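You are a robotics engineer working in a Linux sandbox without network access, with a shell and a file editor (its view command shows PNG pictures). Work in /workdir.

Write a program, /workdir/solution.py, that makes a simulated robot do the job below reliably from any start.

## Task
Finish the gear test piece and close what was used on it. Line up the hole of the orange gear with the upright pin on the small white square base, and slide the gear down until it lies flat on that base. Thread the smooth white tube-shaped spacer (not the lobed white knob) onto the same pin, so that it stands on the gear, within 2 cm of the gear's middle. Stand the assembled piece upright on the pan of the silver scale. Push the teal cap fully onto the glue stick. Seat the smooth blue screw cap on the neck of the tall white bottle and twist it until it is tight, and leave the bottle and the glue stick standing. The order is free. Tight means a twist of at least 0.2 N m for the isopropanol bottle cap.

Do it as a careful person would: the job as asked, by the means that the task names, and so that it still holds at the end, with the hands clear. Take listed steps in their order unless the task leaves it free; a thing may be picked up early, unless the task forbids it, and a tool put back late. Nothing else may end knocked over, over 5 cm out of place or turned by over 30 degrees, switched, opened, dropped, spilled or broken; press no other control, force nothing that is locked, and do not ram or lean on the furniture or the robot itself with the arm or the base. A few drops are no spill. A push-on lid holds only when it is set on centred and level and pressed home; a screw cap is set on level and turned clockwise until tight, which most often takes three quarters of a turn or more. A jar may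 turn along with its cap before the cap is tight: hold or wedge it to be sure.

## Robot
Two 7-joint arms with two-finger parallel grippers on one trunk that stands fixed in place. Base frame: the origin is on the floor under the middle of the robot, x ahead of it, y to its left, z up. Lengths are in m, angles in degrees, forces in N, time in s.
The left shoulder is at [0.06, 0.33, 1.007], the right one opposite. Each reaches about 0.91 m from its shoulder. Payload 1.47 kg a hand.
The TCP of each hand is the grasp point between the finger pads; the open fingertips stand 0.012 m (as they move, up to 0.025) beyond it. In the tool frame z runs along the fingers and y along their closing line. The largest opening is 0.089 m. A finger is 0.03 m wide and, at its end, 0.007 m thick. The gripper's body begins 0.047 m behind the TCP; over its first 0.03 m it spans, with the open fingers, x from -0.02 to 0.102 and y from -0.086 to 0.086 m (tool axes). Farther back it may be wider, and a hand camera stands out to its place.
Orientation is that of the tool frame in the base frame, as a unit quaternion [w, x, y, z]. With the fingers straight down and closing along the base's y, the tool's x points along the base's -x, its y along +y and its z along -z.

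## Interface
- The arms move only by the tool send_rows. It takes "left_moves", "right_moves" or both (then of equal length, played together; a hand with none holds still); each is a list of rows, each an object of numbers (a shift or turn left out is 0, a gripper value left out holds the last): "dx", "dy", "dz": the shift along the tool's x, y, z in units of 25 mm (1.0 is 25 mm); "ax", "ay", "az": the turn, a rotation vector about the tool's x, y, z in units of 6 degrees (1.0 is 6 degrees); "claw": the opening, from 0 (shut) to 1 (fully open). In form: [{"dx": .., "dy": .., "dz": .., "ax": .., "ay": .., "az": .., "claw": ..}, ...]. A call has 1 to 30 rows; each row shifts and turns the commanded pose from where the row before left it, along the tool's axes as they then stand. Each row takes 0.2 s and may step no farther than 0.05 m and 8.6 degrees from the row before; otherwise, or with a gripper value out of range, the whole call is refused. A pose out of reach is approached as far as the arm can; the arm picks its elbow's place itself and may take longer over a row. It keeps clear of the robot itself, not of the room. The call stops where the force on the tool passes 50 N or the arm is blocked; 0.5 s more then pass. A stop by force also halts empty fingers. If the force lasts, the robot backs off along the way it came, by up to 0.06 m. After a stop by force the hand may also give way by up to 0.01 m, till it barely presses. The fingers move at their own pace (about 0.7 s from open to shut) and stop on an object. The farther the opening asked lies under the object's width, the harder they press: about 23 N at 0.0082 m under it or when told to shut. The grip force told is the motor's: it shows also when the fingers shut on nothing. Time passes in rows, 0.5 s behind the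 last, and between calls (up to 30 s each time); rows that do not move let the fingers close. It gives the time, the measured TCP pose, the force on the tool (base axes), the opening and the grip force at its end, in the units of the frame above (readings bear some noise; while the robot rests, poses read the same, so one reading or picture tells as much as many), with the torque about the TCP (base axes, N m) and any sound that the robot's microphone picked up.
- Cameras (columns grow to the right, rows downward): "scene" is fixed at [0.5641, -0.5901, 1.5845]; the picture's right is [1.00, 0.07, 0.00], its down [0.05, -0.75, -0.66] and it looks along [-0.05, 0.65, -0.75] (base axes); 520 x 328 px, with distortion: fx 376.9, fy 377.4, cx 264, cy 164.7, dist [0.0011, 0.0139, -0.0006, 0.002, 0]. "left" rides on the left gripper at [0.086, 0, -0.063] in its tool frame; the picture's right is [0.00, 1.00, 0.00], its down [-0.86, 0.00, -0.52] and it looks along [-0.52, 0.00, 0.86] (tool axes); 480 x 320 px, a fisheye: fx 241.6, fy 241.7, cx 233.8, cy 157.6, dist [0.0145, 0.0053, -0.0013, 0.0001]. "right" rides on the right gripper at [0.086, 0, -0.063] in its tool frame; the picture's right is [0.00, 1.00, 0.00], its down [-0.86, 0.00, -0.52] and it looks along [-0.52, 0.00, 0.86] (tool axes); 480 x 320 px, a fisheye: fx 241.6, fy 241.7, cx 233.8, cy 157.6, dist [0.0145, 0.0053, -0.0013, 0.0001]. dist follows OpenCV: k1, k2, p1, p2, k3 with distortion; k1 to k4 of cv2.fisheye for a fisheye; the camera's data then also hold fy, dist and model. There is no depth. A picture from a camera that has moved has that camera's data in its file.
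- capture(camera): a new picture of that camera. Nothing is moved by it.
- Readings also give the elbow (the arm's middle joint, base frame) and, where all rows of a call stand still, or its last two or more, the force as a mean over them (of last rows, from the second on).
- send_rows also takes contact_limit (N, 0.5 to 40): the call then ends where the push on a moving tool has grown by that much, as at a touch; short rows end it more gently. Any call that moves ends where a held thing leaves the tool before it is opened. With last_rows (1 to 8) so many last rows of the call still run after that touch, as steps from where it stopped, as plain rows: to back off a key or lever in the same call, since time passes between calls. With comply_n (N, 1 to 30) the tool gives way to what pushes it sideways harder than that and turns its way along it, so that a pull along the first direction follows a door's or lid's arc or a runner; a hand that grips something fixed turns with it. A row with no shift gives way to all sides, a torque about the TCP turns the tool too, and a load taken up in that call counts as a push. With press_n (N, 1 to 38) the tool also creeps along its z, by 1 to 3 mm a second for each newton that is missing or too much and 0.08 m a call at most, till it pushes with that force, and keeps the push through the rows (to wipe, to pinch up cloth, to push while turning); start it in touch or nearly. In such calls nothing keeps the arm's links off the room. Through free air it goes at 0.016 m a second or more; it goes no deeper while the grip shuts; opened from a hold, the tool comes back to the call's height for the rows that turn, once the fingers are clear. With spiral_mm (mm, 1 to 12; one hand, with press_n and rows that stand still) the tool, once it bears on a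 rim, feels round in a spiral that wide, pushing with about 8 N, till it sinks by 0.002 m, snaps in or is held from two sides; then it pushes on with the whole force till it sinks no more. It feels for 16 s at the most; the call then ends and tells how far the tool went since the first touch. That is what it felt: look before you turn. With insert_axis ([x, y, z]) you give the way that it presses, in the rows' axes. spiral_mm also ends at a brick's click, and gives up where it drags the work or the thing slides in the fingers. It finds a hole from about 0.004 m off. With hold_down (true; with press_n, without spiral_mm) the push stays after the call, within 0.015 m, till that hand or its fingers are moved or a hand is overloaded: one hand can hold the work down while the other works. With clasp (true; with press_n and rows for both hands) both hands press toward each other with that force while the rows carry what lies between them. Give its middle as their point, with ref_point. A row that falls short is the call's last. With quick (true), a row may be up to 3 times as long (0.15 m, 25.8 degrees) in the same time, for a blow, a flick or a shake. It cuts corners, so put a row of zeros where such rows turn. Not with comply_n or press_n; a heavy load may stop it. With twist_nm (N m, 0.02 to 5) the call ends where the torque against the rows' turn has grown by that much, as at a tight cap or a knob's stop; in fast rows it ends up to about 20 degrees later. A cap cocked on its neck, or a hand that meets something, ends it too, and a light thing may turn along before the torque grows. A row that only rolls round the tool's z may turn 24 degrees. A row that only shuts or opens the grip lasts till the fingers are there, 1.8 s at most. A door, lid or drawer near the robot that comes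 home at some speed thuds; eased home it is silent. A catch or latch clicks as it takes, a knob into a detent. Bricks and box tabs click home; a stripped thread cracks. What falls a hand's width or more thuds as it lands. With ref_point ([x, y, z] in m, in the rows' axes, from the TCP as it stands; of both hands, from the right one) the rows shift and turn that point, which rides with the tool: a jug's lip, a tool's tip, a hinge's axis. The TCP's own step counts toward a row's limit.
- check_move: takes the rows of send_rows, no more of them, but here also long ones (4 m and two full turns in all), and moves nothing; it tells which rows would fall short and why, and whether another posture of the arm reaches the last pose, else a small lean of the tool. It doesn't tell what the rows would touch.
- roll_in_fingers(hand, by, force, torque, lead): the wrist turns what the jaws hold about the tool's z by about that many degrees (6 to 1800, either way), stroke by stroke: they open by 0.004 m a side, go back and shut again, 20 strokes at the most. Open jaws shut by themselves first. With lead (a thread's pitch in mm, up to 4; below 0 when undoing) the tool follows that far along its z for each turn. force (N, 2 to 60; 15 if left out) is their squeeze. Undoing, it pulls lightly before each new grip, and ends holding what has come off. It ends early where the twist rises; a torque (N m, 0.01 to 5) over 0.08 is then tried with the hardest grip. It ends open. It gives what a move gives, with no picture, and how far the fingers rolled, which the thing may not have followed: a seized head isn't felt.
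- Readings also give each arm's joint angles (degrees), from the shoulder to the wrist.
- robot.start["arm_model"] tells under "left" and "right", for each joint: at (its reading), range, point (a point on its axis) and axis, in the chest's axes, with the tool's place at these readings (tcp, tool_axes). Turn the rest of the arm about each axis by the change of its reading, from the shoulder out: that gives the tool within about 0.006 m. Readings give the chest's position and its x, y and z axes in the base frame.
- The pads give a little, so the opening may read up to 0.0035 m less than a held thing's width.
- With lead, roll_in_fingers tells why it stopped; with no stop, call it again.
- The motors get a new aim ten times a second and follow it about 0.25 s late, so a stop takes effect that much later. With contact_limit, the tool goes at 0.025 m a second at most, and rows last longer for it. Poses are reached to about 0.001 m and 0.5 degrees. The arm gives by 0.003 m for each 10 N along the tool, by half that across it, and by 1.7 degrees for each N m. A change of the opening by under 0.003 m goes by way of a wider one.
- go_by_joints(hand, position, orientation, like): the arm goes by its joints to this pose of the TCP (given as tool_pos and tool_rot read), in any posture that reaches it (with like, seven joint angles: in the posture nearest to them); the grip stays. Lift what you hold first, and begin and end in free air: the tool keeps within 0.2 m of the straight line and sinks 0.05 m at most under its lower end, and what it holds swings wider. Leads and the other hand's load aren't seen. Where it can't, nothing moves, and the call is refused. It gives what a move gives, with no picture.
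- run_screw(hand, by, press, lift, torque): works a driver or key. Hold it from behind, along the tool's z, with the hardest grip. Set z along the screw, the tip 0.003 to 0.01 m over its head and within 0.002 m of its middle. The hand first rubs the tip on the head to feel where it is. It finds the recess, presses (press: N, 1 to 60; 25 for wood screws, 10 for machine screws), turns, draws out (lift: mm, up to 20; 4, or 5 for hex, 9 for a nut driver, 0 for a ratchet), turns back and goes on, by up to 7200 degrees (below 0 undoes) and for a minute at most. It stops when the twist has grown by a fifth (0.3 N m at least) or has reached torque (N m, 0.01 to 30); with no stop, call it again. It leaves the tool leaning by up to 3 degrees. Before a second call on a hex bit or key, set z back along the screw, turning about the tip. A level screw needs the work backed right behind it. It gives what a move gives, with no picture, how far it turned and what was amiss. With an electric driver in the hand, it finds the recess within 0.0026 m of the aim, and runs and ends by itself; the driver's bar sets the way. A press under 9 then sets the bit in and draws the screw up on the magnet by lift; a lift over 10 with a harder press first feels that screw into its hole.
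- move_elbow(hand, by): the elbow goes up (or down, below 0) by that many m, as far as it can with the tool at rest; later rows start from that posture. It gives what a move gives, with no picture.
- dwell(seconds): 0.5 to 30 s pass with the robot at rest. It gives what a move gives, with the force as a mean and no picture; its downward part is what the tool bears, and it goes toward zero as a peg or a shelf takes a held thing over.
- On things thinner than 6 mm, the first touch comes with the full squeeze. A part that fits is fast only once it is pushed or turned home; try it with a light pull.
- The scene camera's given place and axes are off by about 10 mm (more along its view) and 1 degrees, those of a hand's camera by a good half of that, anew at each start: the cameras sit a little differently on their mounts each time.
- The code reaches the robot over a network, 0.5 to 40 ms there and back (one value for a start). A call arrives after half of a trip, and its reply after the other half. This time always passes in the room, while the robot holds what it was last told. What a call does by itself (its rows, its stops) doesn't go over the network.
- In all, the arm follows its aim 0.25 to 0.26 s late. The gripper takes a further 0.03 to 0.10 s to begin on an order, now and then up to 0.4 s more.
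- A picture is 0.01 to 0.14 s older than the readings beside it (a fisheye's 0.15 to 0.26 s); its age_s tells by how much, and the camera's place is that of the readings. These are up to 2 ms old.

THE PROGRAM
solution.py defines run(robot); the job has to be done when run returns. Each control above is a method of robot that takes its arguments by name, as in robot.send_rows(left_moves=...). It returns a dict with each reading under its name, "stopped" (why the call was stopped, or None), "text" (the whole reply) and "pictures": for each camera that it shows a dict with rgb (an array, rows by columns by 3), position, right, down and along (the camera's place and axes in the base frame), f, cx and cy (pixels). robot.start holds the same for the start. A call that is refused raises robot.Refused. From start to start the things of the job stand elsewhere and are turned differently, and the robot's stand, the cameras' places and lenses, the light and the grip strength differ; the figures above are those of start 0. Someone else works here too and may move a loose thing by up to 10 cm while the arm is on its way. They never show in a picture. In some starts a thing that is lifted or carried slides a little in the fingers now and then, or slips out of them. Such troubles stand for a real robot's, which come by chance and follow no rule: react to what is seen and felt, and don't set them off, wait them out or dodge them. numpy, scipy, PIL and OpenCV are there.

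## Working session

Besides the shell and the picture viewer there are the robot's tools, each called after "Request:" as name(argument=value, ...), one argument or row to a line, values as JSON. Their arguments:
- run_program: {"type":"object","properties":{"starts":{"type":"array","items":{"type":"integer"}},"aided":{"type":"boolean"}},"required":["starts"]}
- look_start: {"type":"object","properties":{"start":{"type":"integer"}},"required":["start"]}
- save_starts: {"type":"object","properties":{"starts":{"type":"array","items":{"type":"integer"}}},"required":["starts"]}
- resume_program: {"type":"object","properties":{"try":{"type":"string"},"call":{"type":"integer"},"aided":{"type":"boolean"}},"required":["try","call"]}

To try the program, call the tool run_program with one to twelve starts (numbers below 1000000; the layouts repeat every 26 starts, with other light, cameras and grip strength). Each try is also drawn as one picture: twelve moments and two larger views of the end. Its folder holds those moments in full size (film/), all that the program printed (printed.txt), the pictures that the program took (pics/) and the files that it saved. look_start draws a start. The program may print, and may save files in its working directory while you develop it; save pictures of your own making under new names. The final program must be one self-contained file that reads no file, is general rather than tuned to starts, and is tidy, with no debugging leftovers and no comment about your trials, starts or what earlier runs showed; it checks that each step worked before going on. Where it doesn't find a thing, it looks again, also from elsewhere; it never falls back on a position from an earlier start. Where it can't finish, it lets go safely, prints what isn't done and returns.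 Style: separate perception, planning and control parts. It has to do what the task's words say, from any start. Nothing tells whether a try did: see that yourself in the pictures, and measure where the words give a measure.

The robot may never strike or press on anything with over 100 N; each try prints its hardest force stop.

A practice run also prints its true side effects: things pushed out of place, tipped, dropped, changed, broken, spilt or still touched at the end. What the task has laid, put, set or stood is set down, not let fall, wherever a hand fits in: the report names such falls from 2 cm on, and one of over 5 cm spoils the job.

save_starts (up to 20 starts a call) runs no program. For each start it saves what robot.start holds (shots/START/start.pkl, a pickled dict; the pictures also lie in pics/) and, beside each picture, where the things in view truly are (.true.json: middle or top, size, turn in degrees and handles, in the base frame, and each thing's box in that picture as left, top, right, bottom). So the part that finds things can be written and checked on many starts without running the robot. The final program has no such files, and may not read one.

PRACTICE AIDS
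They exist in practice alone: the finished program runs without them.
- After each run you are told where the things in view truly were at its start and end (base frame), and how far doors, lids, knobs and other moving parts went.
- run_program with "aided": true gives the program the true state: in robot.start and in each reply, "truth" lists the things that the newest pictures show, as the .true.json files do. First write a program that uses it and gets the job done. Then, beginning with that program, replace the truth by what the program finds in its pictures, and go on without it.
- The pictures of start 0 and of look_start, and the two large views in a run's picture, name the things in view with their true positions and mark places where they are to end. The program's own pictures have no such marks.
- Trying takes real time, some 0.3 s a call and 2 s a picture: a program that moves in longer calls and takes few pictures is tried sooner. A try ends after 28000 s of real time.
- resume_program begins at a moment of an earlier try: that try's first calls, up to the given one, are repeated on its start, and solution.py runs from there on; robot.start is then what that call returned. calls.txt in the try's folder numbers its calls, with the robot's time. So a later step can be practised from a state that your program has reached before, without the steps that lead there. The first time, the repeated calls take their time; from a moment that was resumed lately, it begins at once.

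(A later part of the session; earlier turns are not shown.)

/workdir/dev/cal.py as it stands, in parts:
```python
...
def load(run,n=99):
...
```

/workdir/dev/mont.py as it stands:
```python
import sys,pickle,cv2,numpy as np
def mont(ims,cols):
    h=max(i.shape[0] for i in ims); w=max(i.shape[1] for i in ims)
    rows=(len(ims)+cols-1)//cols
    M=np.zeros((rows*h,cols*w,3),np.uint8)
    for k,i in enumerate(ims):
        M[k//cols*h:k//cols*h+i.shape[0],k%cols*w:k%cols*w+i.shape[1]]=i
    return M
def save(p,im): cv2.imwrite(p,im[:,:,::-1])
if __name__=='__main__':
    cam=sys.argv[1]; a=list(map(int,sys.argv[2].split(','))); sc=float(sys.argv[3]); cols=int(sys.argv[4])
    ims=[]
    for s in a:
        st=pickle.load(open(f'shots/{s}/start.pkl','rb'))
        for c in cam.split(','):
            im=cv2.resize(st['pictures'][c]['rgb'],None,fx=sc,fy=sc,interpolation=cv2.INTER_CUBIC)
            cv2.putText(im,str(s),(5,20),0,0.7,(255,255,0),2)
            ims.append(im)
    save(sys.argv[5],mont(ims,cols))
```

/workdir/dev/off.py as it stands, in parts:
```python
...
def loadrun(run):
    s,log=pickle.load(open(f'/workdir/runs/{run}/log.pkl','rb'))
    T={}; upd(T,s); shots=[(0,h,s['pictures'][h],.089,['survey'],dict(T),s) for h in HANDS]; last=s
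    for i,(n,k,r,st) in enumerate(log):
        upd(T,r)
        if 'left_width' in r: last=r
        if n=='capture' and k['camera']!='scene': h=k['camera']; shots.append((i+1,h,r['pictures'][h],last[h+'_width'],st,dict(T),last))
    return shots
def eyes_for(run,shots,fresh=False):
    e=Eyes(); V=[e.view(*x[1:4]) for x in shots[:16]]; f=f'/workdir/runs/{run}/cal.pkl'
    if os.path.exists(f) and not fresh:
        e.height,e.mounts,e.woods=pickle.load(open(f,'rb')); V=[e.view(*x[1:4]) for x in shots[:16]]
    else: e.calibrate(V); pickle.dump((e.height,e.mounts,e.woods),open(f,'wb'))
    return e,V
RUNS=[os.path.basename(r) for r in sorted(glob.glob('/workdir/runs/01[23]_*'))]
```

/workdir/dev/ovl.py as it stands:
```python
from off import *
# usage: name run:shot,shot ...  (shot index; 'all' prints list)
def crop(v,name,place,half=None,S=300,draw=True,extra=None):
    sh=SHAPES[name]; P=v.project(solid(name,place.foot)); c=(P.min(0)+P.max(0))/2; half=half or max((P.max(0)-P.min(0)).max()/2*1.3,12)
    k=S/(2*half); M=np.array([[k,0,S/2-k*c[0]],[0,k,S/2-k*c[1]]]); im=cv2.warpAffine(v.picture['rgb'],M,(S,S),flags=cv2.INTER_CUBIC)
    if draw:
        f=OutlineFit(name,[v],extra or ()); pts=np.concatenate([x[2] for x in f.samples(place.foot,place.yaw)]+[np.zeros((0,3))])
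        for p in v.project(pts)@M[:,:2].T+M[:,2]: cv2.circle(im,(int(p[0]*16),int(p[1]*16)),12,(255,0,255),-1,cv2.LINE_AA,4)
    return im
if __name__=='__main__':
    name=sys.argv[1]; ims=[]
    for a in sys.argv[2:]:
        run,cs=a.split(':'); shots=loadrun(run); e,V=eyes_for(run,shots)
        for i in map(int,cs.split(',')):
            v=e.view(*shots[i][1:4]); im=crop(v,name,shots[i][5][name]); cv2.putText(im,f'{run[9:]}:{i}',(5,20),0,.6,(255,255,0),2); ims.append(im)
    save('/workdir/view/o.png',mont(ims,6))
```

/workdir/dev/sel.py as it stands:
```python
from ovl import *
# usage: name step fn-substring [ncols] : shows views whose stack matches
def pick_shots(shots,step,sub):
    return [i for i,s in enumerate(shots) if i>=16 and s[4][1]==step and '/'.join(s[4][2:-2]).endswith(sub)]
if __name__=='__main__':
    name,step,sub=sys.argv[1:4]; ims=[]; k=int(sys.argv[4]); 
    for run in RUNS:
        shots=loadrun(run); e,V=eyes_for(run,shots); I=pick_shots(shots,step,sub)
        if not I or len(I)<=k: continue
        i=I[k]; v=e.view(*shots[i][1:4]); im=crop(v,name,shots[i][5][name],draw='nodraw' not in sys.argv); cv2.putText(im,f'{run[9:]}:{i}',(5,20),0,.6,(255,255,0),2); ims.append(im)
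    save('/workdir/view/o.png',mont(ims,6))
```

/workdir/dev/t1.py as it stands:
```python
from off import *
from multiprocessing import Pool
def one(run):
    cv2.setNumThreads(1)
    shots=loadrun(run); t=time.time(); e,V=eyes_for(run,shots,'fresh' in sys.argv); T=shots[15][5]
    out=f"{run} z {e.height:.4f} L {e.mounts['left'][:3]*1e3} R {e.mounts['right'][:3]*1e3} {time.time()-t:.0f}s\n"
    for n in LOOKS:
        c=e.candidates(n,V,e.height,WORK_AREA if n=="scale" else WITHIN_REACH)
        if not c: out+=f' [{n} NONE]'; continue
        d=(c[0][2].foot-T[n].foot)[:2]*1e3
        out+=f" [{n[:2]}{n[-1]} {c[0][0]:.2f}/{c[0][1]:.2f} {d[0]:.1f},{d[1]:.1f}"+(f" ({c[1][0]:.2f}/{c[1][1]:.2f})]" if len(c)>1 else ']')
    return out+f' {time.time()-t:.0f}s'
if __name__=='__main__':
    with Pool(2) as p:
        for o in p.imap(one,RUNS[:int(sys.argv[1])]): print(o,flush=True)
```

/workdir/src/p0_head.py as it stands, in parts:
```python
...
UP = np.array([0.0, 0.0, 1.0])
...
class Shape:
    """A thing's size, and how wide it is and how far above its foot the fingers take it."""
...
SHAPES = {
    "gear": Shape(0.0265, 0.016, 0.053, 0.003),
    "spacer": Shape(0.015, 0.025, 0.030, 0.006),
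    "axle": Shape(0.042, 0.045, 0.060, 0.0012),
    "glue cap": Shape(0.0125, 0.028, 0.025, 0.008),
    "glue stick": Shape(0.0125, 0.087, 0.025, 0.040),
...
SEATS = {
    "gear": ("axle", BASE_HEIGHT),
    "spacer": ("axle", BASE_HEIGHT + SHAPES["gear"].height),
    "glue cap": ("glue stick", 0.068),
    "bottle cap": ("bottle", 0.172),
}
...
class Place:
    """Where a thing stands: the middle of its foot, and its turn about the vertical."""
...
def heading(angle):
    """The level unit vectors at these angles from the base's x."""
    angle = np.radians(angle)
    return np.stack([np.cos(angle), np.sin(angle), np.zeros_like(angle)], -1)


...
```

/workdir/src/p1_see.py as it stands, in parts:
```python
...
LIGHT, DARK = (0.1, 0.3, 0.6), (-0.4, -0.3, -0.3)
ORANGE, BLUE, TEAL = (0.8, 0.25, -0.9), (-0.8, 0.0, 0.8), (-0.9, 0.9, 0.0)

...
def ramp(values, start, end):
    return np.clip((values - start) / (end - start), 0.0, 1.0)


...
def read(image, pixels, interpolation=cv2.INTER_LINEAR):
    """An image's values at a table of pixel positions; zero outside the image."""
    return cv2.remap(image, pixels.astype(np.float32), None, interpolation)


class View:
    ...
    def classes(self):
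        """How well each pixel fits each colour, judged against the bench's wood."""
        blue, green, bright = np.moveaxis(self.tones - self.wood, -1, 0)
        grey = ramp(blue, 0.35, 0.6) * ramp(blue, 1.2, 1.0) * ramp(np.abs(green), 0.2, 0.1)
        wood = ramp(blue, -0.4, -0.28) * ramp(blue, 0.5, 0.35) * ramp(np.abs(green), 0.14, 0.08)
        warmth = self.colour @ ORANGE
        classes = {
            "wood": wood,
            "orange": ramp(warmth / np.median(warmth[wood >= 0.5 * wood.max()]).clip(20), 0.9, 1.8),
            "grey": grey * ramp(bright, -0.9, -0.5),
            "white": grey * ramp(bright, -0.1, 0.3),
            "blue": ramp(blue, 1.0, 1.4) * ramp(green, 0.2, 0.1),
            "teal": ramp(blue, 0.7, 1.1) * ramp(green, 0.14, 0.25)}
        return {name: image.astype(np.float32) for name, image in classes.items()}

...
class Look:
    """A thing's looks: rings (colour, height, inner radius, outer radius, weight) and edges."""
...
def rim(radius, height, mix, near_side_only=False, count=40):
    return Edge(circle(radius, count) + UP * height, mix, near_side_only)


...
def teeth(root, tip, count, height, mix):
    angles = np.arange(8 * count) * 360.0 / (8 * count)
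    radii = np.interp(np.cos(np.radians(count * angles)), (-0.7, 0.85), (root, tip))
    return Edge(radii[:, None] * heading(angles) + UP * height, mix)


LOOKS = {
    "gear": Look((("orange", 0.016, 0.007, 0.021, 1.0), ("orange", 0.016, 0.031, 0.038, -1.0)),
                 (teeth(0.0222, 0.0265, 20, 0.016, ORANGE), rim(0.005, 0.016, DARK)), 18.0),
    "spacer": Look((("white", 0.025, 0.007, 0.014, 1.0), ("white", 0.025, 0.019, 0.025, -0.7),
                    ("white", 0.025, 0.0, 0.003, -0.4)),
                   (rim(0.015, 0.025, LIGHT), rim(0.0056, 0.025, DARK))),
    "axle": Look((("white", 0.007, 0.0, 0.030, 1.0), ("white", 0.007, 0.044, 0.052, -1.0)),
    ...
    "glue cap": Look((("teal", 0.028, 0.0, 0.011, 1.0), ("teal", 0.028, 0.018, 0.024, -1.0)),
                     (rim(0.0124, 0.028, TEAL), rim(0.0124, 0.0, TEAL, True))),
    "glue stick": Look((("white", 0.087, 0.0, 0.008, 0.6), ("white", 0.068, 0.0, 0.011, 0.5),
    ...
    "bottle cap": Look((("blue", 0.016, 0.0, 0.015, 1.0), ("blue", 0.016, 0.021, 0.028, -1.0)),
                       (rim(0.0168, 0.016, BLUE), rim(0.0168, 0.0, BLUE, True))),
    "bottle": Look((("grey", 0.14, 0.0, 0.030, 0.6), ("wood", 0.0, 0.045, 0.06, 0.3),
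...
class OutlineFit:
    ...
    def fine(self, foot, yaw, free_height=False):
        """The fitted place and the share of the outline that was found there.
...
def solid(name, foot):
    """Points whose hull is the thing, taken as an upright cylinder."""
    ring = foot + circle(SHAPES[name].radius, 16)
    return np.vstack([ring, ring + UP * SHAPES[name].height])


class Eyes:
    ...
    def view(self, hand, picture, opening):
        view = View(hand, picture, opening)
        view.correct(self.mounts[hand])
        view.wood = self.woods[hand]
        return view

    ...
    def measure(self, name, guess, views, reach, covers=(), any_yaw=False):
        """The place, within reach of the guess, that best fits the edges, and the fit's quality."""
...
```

```bash
cd /workdir; python - <<'E'
s=open('src/p1_see.py').read()
s=s.replace("(-0.7, 0.85), (root, tip))","(-0.5, 0.65), (root, tip))")
a=s.index('    "gear": Look('); b=s.index('    "spacer": Look(')
s=s[:a]+'''    "gear": Look((("orange", 0.016, 0.007, 0.021, 0.7), ("orange", 0.016, 0.031, 0.038, -0.7),
                  ("dark", 0.016, 0.0, 0.002, 0.6), ("dark", 0.016, 0.008, 0.020, -1.0)),
                 (teeth(0.0232, 0.027, 18, 0.016, ORANGE), rim(0.0047, 0.016, DARK)), 20.0),
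'''+s[b:]
s=s.replace("(0.8, 0.25, -0.9), (-0.8","(0.9, 0.4, -0.8), (-0.8")
s=s.replace(".clip(20), 0.9, 1.8),",".clip(20), 1.0, 1.7),\n            \"dark\": ramp(bright, 0.1, -0.4),")
open('src/p1_see.py','w').write(s)
s=open('src/p0_head.py').read()
s=s.replace('"gear": Shape(0.0265','"gear": Shape(0.027')
open('src/p0_head.py','w').write(s)
E
cd dev; sed -i 's/    for n in LOOKS:/    for n in ([a for a in sys.argv if a in LOOKS] or LOOKS):/' t1.py; OMP_NUM_THREADS=1 python t1.py 12 gear | grep -v ' z '
cat > t2.py <<'E'
from sel import *
# look-view measurement accuracy; errors relative to truth minus the survey-wide bias are not removed
CASES=[('gear','thread_on_pin','pick/approach/observe',0),('gear','thread_on_pin','pick/observe',0),('spacer','thread_on_pin','pick/approach/observe',-1),('spacer','thread_on_pin','pick/observe',-1),
('axle','thread_on_pin','line_up/approach/observe',0),('axle','thread_on_pin','line_up/approach/observe',-1),('axle','weigh_piece','pick/approach/observe',0),('axle','weigh_piece','pick/observe',0),
('glue cap','cap_glue_stick','pick/approach/observe',-1),('glue cap','cap_glue_stick','pick/observe',-1),('glue stick','cap_glue_stick','line_up/approach/observe',0),
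('bottle cap','cap_bottle','pick/approach/observe',-1),('bottle cap','cap_bottle','pick/observe',-1),('bottle','cap_bottle','line_up/approach/observe',0),
('gear','thread_on_pin','confirm/observe',0),('spacer','thread_on_pin','confirm/observe',-1),('glue cap','cap_glue_stick','confirm/observe',-1),('bottle cap','cap_bottle','confirm/observe',-1)]
D={}
for run in RUNS: shots=loadrun(run); D[run]=(shots,eyes_for(run,shots)[0])
for name,step,sub,k in CASES:
    rows=[];S=[]
    for run,(shots,e) in D.items():
        I=pick_shots(shots,step,sub)
        if not I: continue
        s=shots[I[k]]; v=e.view(*s[1:4]); T=s[5]
        cov=[solid(n,T[n].foot) for n in T if n not in(name,'scale') and T[n].foot[2]>T[name].foot[2]+.004]
        g=Place(T[name].foot*[1,1,0]+UP*(T[name].foot[2]-.76+e.height)+[.002,-.003,0],T[name].yaw+2)
        p,q=e.measure(name,g,[v],.008,cov); d=(p.foot-T[name].foot)@v.tool_axes; S.append(getattr(e.fit,'swells',0))
        far=max(e.measure(name,Place(g.foot+.04*heading(a),g.yaw),[v],.008,cov)[1] for a in (0.,120.,240.))
        rows.append((q,d[0]*1e3,d[1]*1e3,far))
    r=np.array(rows); print(f"{name:10} {sub:26} q min {r[:,0].min():.2f} med {np.median(r[:,0]):.2f} false max {r[:,3].max():.2f} | err med {np.median(r[:,1:3],0)} max {abs(r[:,1:3]).max(0)} swell {np.median(S,0)}")
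E
OMP_NUM_THREADS=1 python t2.py
```

```text
 [ger 1.00/0.92 0.5,-1.0 (0.47/0.22)] 2s
 [ger 1.00/0.79 -0.2,1.7 (0.39/0.19)] 3s
 [ger 1.00/0.83 0.5,-0.4 (0.40/0.18)] 2s
 [ger 1.00/0.93 -0.4,-1.0 (0.37/0.23)] 3s
 [ger 1.00/0.86 -0.1,-1.6 (0.40/0.19)] 1s
 [ger 1.00/0.94 0.1,-1.1 (0.31/0.25)] 2s
 [ger 0.97/0.92 0.3,1.3 (0.40/0.27)] 3s
 [ger 1.00/0.93 -1.3,0.2 (0.43/0.25)] 2s
 [ger 1.00/0.84 -0.8,0.1 (0.38/0.23)] 2s
 [ger 0.66/0.63 1.1,-1.2 (0.37/0.23)] 2s
 [ger 1.00/0.89 -0.8,-0.3 (0.41/0.24)] 2s
 [ger 1.00/0.92 0.6,0.3 (0.45/0.20)] 2s
gear       pick/approach/observe      q min 0.83 med 0.98 false max 0.13 | err med [-0.03  1.22] max [1.35 1.74] swell [-0.04  0.04]
gear       pick/observe               q min 0.79 med 0.94 false max 0.19 | err med [0.05 1.11] max [1.68 1.7 ] swell [-0.04 -0.02]
spacer     pick/approach/observe      q min 1.00 med 1.00 false max 0.18 | err med [-0.26  0.87] max [1.59 1.86] swell [-0.06  0.37]
spacer     pick/observe               q min 0.84 med 0.99 false max 0.23 | err med [-0.24  0.71] max [1.75 1.8 ] swell [-0.09  0.31]
axle       line_up/approach/observe   q min 0.99 med 1.00 false max 0.39 | err med [-0.18  0.84] max [1.36 1.7 ] swell [-0.24]
axle       line_up/approach/observe   q min 0.91 med 1.00 false max 0.55 | err med [-0.48  0.37] max [2.48 2.05] swell [-0.08]
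axle       pick/approach/observe      q min 0.91 med 1.00 false max 0.47 | err med [-0.05  0.38] max [1.24 2.06] swell [0.01]
axle       pick/observe               q min 0.73 med 0.99 false max 0.56 | err med [-0.35  0.51] max [1.3 2.2] swell [0.03]
glue cap   pick/approach/observe      q min 0.74 med 0.90 false max 0.02 | err med [-0.08  0.21] max [1.31 1.62] swell [-0.06 -0.27]
glue cap   pick/observe               q min 0.82 med 0.89 false max 0.02 | err med [0.35 0.39] max [1.39 1.68] swell [-0.3  -0.53]
glue stick line_up/approach/observe   q min 0.64 med 0.96 false max 0.40 | err med [-0.42  0.68] max [1.47 1.65] swell [ 0.18 -0.05  0.18]
bottle cap pick/approach/observe      q min 0.79 med 0.91 false max 0.01 | err med [0.01 0.63] max [1.01 1.25] swell [-0.14 -0.36]
bottle cap pick/observe               q min 0.91 med 0.95 false max 0.03 | err med [-0.14  0.67] max [1.04 1.12] swell [-0.12 -0.55]
bottle     line_up/approach/observe   q min 0.89 med 0.97 false max 0.26 | err med [-0.44  0.72] max [1.15 1.26] swell [-0.2  -0.35]
gear       confirm/observe            q min 0.62 med 0.79 false max 0.16 | err med [0.27 0.9 ] max [1.79 1.83] swell [-0.13  0.18]
spacer     confirm/observe            q min 0.72 med 0.95 false max 0.14 | err med [-0.06  0.79] max [1.72 2.36] swell [-0.13  0.47]
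glue cap   confirm/observe            q min 0.86 med 0.95 false max 0.11 | err med [-0.06  0.61] max [1.46 2.19] swell [-0.03 -0.24]
bottle cap confirm/observe            q min 0.90 med 0.94 false max 0.18 | err med [0.23 0.54] max [1.52 1.51] swell [-0.25  0.23]
```

```bash
cd /workdir/dev; sed -i 's/rim(0.015, 0.025, LIGHT), rim(0.0056, 0.025, DARK)/rim(0.015, 0.025, LIGHT), rim(0.0058, 0.025, DARK)/; s/(rim(0.0124, 0.028, TEAL), rim(0.0124, 0.0, TEAL, True))/(rim(0.0123, 0.028, TEAL), rim(0.0122, 0.0, TEAL, True))/; s/(rim(0.0168, 0.016, BLUE), rim(0.0168, 0.0, BLUE, True))/(rim(0.0168, 0.016, BLUE), rim(0.0166, 0.0, BLUE, True))/' ../src/p1_see.py
cat > t3.py <<'E'
from sel import *
D={}
for run in RUNS: shots=loadrun(run); D[run]=(shots,eyes_for(run,shots)[0])
ims=[]
for name,step in (('gear','thread_on_pin'),('spacer','thread_on_pin'),('glue cap','cap_glue_stick'),('bottle cap','cap_bottle')):
    car=SEATS[name][0]; out=[]
    for run,(shots,e) in D.items():
        for i in pick_shots(shots,step,'line_up/approach/observe'):
            s=shots[i]; T=s[5]
            if abs(s[3]-SHAPES[name].grip_width)>.003: continue
            j=max(k for k in range(i) if shots[k][4][-3]=='pick' and k>=16); s0=shots[j]; sl=shots[j-2]
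            v=e.view(*s[1:4]); v0=e.view(*s0[1:4]); vl=e.view(*sl[1:4])
            dz=e.height-.76
            # A: from the look view before the grasp
            pl,_=e.measure(name,Place(sl[5][name].foot+UP*dz),[vl],.005); fA=(pl.foot-v0.tool_point)@v0.tool_axes
            # B: measured in the fingers on the table
            p0,q0=e.measure(name,Place(s0[5][name].foot+UP*dz),[v0],.004); fB=(p0.foot-v0.tool_point)@v0.tool_axes
            p0f,_=e.fit.fine(p0.foot,p0.yaw,True); fBf=(p0f.foot-v0.tool_point)@v0.tool_axes
            g=Place(v.tool_point+v.tool_axes@fB); p1,q1=e.measure(name,g,[v],.005); fC=(p1.foot-v.tool_point)@v.tool_axes
            p1f,q1f=e.fit.fine(p1.foot,p1.yaw,True); fCf=(p1f.foot-v.tool_point)@v.tool_axes
            cov=[solid(n,T[n].foot) for n in T if n not in(car,'scale') and T[n].foot[2]>T[car].foot[2]+.004]
            c,qc=e.measure(car,Place(T[car].foot+UP*dz,T[car].yaw),[v],.006,cov)
            true=(T[name].foot-T[car].foot)@v.tool_axes
            er=lambda f:((v.tool_point-c.foot)@v.tool_axes+f-true)*1e3
            slide=((T[name].foot-v.tool_point)@v.tool_axes-(s0[5][name].foot-v0.tool_point)@v0.tool_axes)*1e3
            out.append(np.r_[er(fA*[1,0,1])[:2],er(fA)[:2],er(fB)[:2],er(fC)[:2],er(fCf),(fCf-fBf)*1e3,slide,q0,q1])
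            if abs(slide).max()>1 or q1<.6 or 'v' in sys.argv: print(name,run,out[-1])
            if run in RUNS[:5]+['013_start7']: ims.append(crop(v,name,p1))
    o=np.array(out); o=o[abs(o[:,14:17]).max(1)<1]
    print(name,'      A(y0)     A          B           C        Cfree       freediff      trueslide   q0 q1'); print('mean',o.mean(0)); print('std ',o.std(0)); print('max ',abs(o).max(0))
save('/workdir/view/o.png',mont(ims[:30],6))
E
OMP_NUM_THREADS=1 python t3.py
```

```text
Traceback (most recent call last):
  File "/workdir/dev/t3.py", line 11, in <module>
    j=max(k for k in range(i) if shots[k][4][-3]=='pick' and k>=16); s0=shots[j]; sl=shots[j-2]
  File "/workdir/dev/t3.py", line 11, in <genexpr>
    j=max(k for k in range(i) if shots[k][4][-3]=='pick' and k>=16); s0=shots[j]; sl=shots[j-2]
                                 ~~~~~~~~~~~^^^^
IndexError: list index out of range
```

View /workdir/view/o.png

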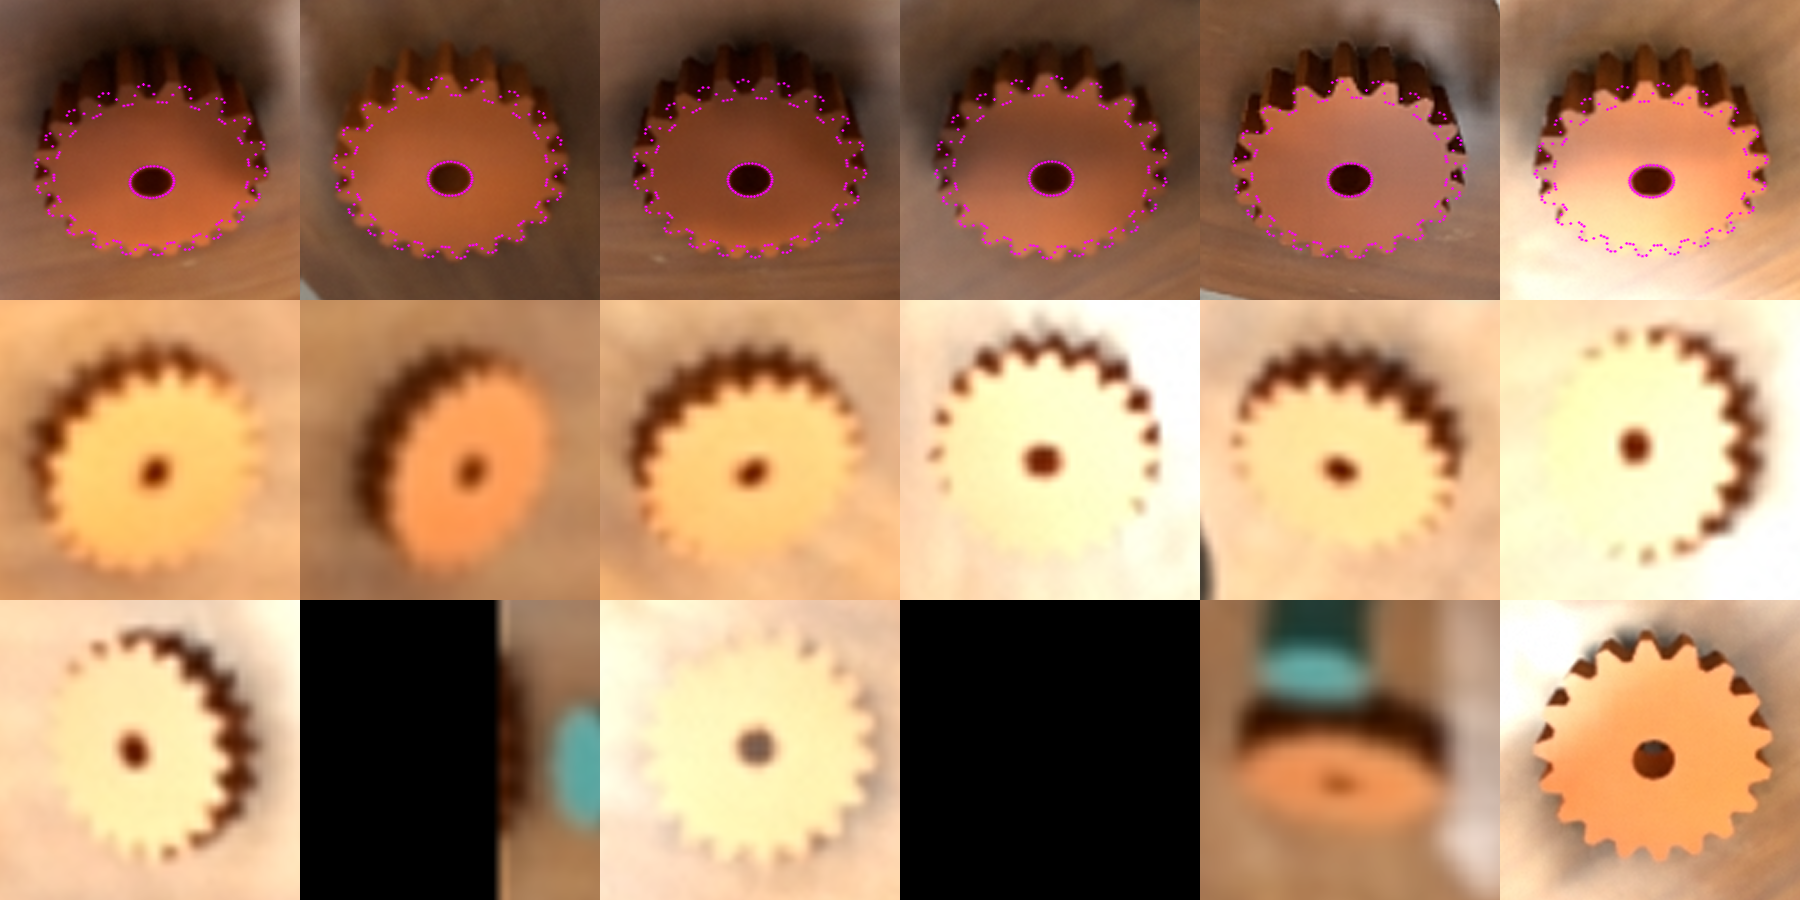

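```bash
cd /workdir/dev; sed -i "s/if shots\[k\]\[4\]\[-3\]=='pick' and k>=16/if k>=16 and shots[k][4][-3]=='pick'/" t3.py; OMP_NUM_THREADS=1 python t3.py
```

```text
gear 013_start24 [-0.07 -0.07 -0.07  1.46  0.77  0.57  0.74  0.54 -0.07  0.57  0.24 -0.1  -0.02  0.06 -1.6  -0.07  0.48  0.96  0.74]
gear 013_start4 [-0.16 -0.52 -0.16  0.39  0.01  0.18  0.07  0.15  0.02  0.15 -0.01  0.24 -0.03 -0.17 -0.12  1.61  0.05  0.78  0.84]
gear       A(y0)     A          B           C        Cfree       freediff      trueslide   q0 q1
mean [ 0.31 -0.51  0.31  0.01  0.22  0.15  0.18  0.09  0.22  0.09  0.03 -0.04 -0.07  0.01  0.12 -0.1  -0.05  0.85  0.78]
std  [0.36 0.25 0.36 1.06 0.54 0.23 0.53 0.24 0.53 0.26 0.5  0.38 0.08 0.31 0.62 0.49 0.27 0.08 0.07]
max  [0.77 1.05 0.77 1.69 1.18 0.57 1.1  0.48 1.25 0.55 1.13 0.85 0.2  0.7  0.94 0.9  0.48 0.96 0.93]
spacer 012_start0 [ 0.06  0.16  0.06  0.09 -0.22  0.97 -0.17  0.86  0.42  0.8  -0.04 -0.87 -0.11  0.64  0.47 -1.91 -0.39  0.92  0.83]
spacer 013_start4 [ 0.18 -0.6   0.18  0.59  0.24  0.21  0.34  0.09  0.21  0.09  0.49 -0.52 -0.13  0.52 -0.52  1.19 -0.38  0.91  0.97]
spacer 013_start6 [ 0.77 -1.07  0.77  0.14  0.01 -0.41  0.19 -0.33  1.97 -0.34 -0.97  0.81  0.08 -0.49 -1.04  1.2  -0.48  0.82  0.8 ]
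spacer 013_start7 [ 0.03 -0.37  0.03 -1.58  0.18  0.21 -0.22  0.28  0.48  0.26 -0.23 -1.33  0.07  0.7  -0.68 -2.84 -0.27  0.97  0.7 ]
spacer 013_start8 [ 0.38 -1.45  0.38 -1.24 -0.82 -1.08 -0.62 -0.86  1.72 -0.76 -2.53  1.78  0.29 -1.26  0.76  1.19  0.68  0.94  0.77]
spacer       A(y0)     A          B           C        Cfree       freediff      trueslide   q0 q1
mean [ 0.31 -0.31  0.31  0.19  0.28  0.27  0.17  0.31  0.51  0.31 -0.44 -0.3  -0.05  0.2   0.07  0.1   0.19  0.82  0.77]
std  [0.55 0.31 0.55 1.21 0.42 0.34 0.48 0.37 0.79 0.36 0.76 0.74 0.31 0.64 0.47 0.37 0.42 0.13 0.03]
max  [1.27 0.64 1.27 2.02 0.94 0.9  0.8  0.89 2.07 0.85 1.52 1.82 0.72 1.22 0.8  0.79 0.69 0.93 0.81]
glue cap 013_start24 [ 0.55 -0.23  0.55  1.78  0.8   0.45 -2.27  0.57 -0.4   0.5   0.66  0.17  0.01 -3.27 -0.23  0.15 -2.54  0.8   0.75]
glue cap 013_start4 [ 0.92 -0.42  0.92 -0.16  0.63  0.4   0.32  0.23 -0.94  0.33  1.65 -0.31 -0.    0.01 -0.64 -0.49 -0.4   0.79  0.56]
glue cap 013_start7 [-0.49 -0.69 -0.49 -0.04 -0.37 -0.07 -0.62 -0.21 -1.54 -0.19  1.28 -0.15 -0.15 -0.03  0.36 -0.1  -0.41  0.81  0.56]
glue cap 013_start9 [-0.01 -0.98 -0.01 -0.48 -0.46 -0.15 -0.51 -0.17 -1.52 -0.26  1.61 -0.53 -0.11  0.45 -0.25 -0.6  -0.56  0.77  0.5 ]
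glue cap       A(y0)     A          B           C        Cfree       freediff      trueslide   q0 q1
mean [ 0.26 -0.68  0.26 -0.9   0.22 -0.14 -0.   -0.13 -1.07 -0.13  1.07 -0.23  0.02  0.04  0.07 -0.11  0.01  0.78  0.69]
std  [0.42 0.49 0.42 1.12 0.44 0.43 0.43 0.39 0.41 0.4  0.42 0.33 0.1  0.36 0.41 0.35 0.32 0.01 0.11]
max  [1.04 1.55 1.04 2.88 1.09 1.04 0.84 0.87 1.67 0.9  1.65 0.95 0.2  0.68 0.87 0.6  0.56 0.81 0.8 ]
bottle cap 013_start24 [ 0.48 -0.82  0.48  0.87  0.71 -0.54 -3.52 -0.81 -1.37 -0.65  1.19 -0.55 -0.03 -3.94 -0.17  0.04 -3.65  0.72  0.55]
bottle cap 013_start24 [ 0.27 -0.74  0.27  0.96  0.51 -0.46 -3.71 -0.59 -1.57 -0.51  1.26 -0.55  0.01 -3.97  0.07 -0.03 -3.73  0.72  0.56]
bottle cap       A(y0)     A          B           C        Cfree       freediff      trueslide   q0 q1
mean [ 0.23 -0.71  0.23 -0.24  0.26 -0.08  0.03 -0.12 -0.89 -0.14  0.91  0.18 -0.02 -0.26  0.11  0.09 -0.04  0.83  0.75]
std  [0.63 0.5  0.63 0.78 0.53 0.41 0.49 0.44 0.48 0.43 0.46 0.39 0.12 0.42 0.32 0.38 0.36 0.05 0.05]
max  [1.37 1.63 1.37 1.45 0.97 0.7  0.97 0.77 2.11 0.78 1.84 0.83 0.29 1.03 0.52 0.87 0.7  0.95 0.84]
```

```bash
cd /workdir/dev; python - <<'E'
from off import *
s,log=pickle.load(open('../runs/013_start2/log.pkl','rb'))
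for x in log[52][2]['truth'][:3]: print(x)
print(log[52][2]['text'][:600]); print({k:v for k,v in log[52][2]['pictures']['left'].items() if k not in('rgb',)})
E
OMP_NUM_THREADS=1 python t3.py >/dev/null
```

```text
{'name': 'printed gear', 'centre': [0.484, 0.076, 0.846], 'size': [0.053, 0.05, 0.016], 'yaw': 20.0, 'tilt': 0, 'foot_top_z': [0.838, 0.854]}
{'name': 'test axle foot', 'top': [0.517, 0.055, 0.767], 'size': [0.06, 0.06], 'yaw': -71.0}
{'name': 'printed spacer', 'centre': [0.475, 0.171, 0.772], 'size': [0.03, 0.029, 0.025], 'yaw': 0.0, 'tilt': 0, 'foot_top_z': [0.76, 0.785]}
taken
{'position': array([0.56, 0.03, 0.93]), 'right': array([-0.5 , -0.87,  0.  ]), 'down': array([-0.74,  0.43,  0.52]), 'along': array([-0.45,  0.26, -0.85]), 'f': 241.6, 'cx': 233.8, 'cy': 157.6, 'fy': 241.7, 'dist': array([ 0.01,  0.01, -0.  ,  0.  ]), 'model': 'fisheye', 'age_s': 0.255}
```

View /workdir/view/o.png

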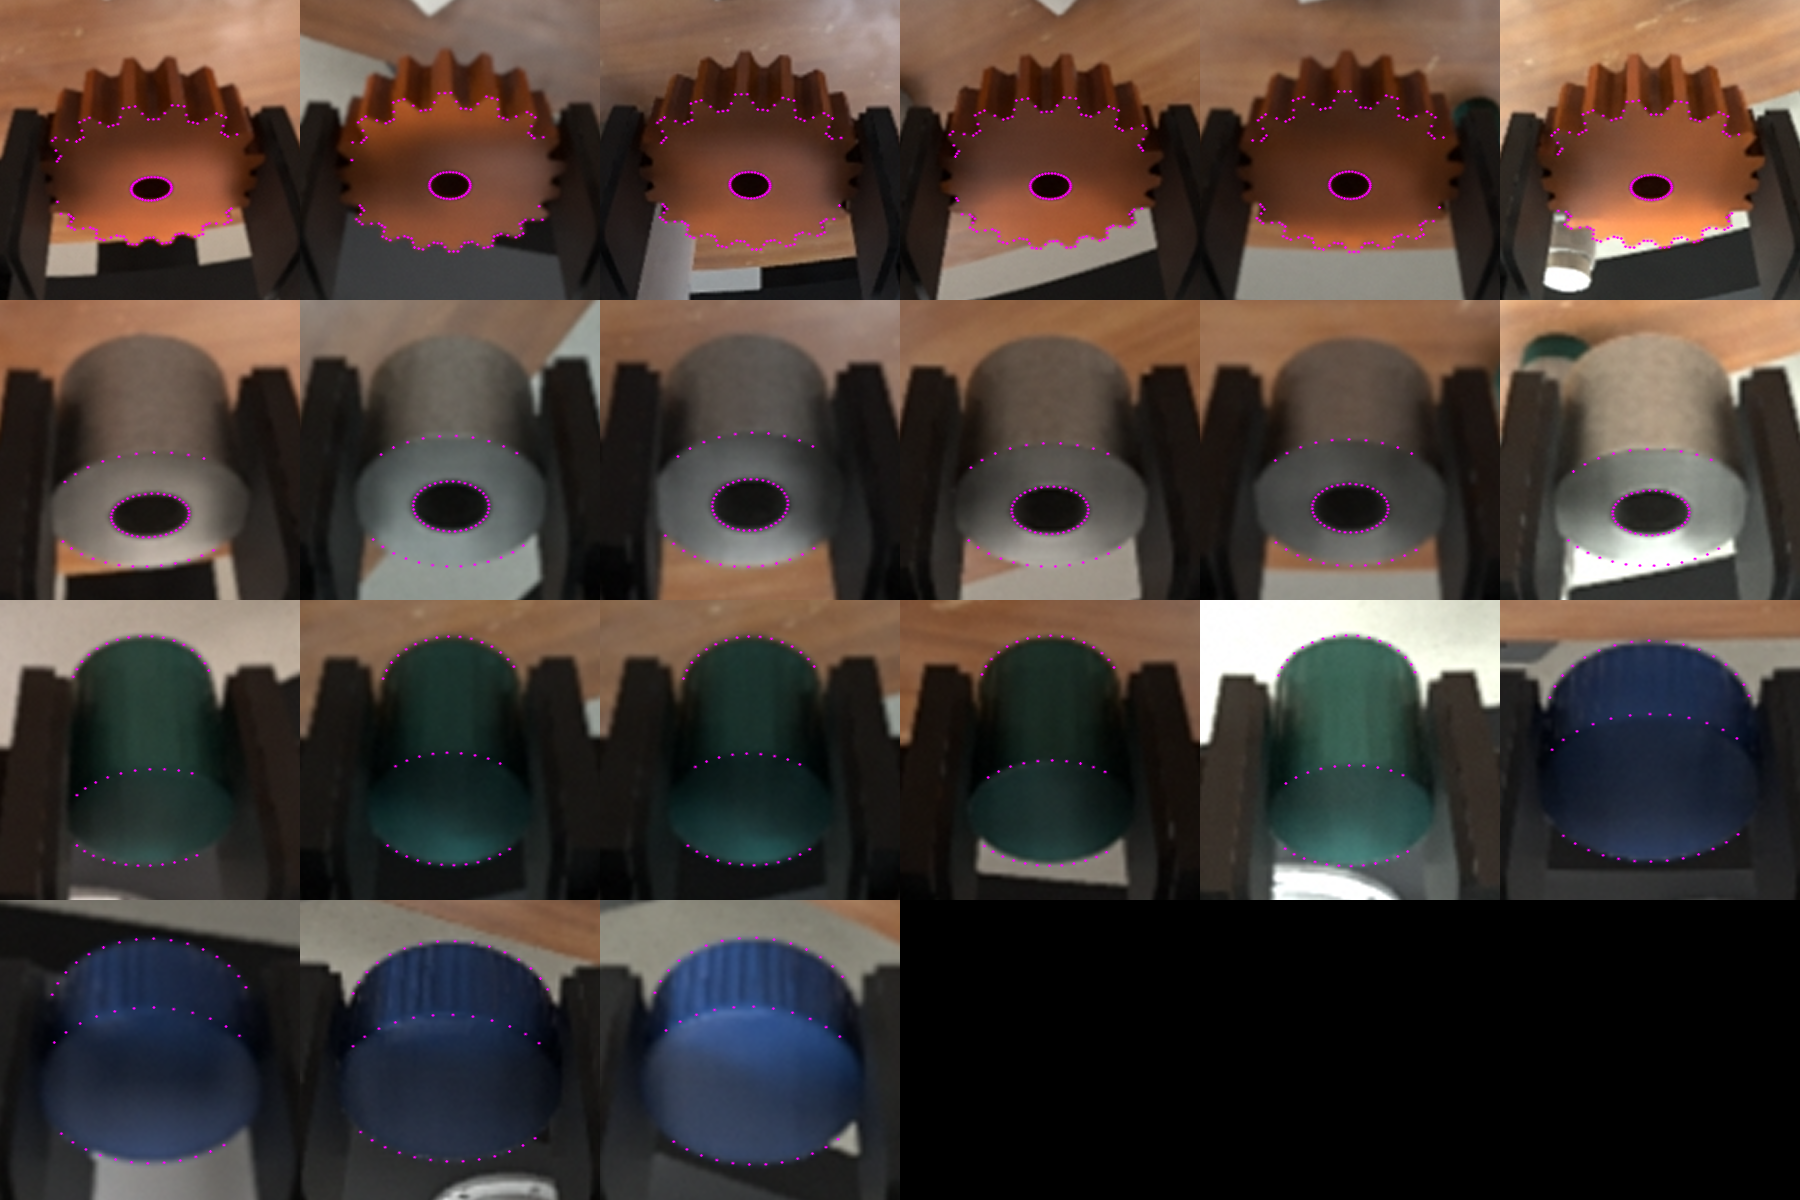

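```bash
cd /workdir/runs; grep -l "no longer\|left the\|slip" */notes.txt; for r in 013_start1 013_start21 013_start4 013_start7 013_start6; do echo == $r; cat $r/printed.txt | head -12 | cut -c1-250; done; grep -h -B3 -A3 "left the\|no longer\|slip" 013*/notes.txt | cut -c1-260 | head -70
```

```text
013_start21/notes.txt
013_start7/notes.txt
== 013_start1
piece on the scale: the axle met something on its way down
piece on the scale: no hand can get at the axle
piece on the scale: no hand can get at the axle
piece on the scale: no hand can get at the axle
piece on the scale: no hand can get at the axle
piece on the scale: no hand can get at the axle
Not done: piece on the scale
== 013_start21
piece on the scale: the move was stopped: stopped in row 8 (right hand): the held thing left the tool; the commanded pose is now the measured one
piece on the scale: the axle met something on its way down
piece on the scale: no hand can get at the axle
piece on the scale: no hand can get at the axle
piece on the scale: no hand can get at the axle
piece on the scale: no hand can get at the axle
Not done: piece on the scale
== 013_start4
cap tight on the bottle: the bottle cap did not seat
== 013_start7
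spacer on the pin: the move was stopped: stopped in row 10 (left hand): the held thing left the tool; the commanded pose is now the measured one
== 013_start6
cap on the glue stick: the glue cap did not go home
cap tight on the bottle: the bottle cap did not seat
cap tight on the bottle: the bottle cap did not seat
137 send_rows run/weigh_piece/fetch/pick/settle/move  | r t162.0 [0.5396, 0.1505, 0.784] F[0.3, -0.1, 0.1] Tz0.05 w0.078 j7 -96.7  
138 send_rows run/weigh_piece/fetch/pick/set_opening  | r t163.6 [0.5399, 0.1502, 0.7842] F[-0.5, 0.7, 0.8] Tz0.0 w0.0602 j7 -96.8  
140 capture run/weigh_piece/fetch/pick/view/picture {'camera': 'right'}
141 send_rows run/weigh_piece/travel/move  | r t166.8 [0.5549, 0.0353, 0.836] F[0.6, -0.9, -0.3] Tz0.01 w0.0002 j7 -82.5  stopped in row 8 (right hand): the held thing left the tool; the commanded pose is now the measured one
142 send_rows run/recover/rise  | l t167.9 [0.3085, 0.5516, 1.1363] F[-0.3, 0.5, -0.2] Tz-0.01 w0.078 j7 5.8  
144 capture run/recover/view/picture {'camera': 'right'}
145 send_rows run/recover/release/set_opening  | r t170.3 [0.5553, 0.0358, 0.8365] F[0.6, -1.0, -0.3] Tz0.0 w0.0775 j7 -82.8  
--
80 send_rows run/thread_on_pin/fetch/pick/settle/move  | l t83.5 [0.5996, 0.2452, 0.7916] F[-0.9, -0.4, 0.0] Tz-0.01 w0.0481 j7 -25.3  
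81 send_rows run/thread_on_pin/fetch/pick/set_opening  | l t84.6 [0.6, 0.2452, 0.7916] F[0.6, -0.5, -0.2] Tz-0.01 w0.0288 j7 -25.6  
83 capture run/thread_on_pin/fetch/pick/view/picture {'camera': 'left'}
84 send_rows run/thread_on_pin/line_up/approach/travel/move  | l t88.1 [0.4844, 0.2008, 0.873] F[-0.2, 0.4, -0.2] Tz-0.01 w0.0002 j7 -4.5  stopped in row 10 (left hand): the held thing left the tool; the commanded pose is now the measured one
86 capture run/recover/view/picture {'camera': 'left'}
87 send_rows run/recover/release/set_opening  | l t90.2 [0.4852, 0.2018, 0.8727] F[0.7, 0.0, -0.4] Tz-0.03 w0.0478 j7 -4.6  
88 send_rows run/recover/release/rise  | l t91.3 [0.4852, 0.2009, 0.902] F[0.7, 0.2, 0.0] Tz0.01 w0.0478 j7 -3.6  
```

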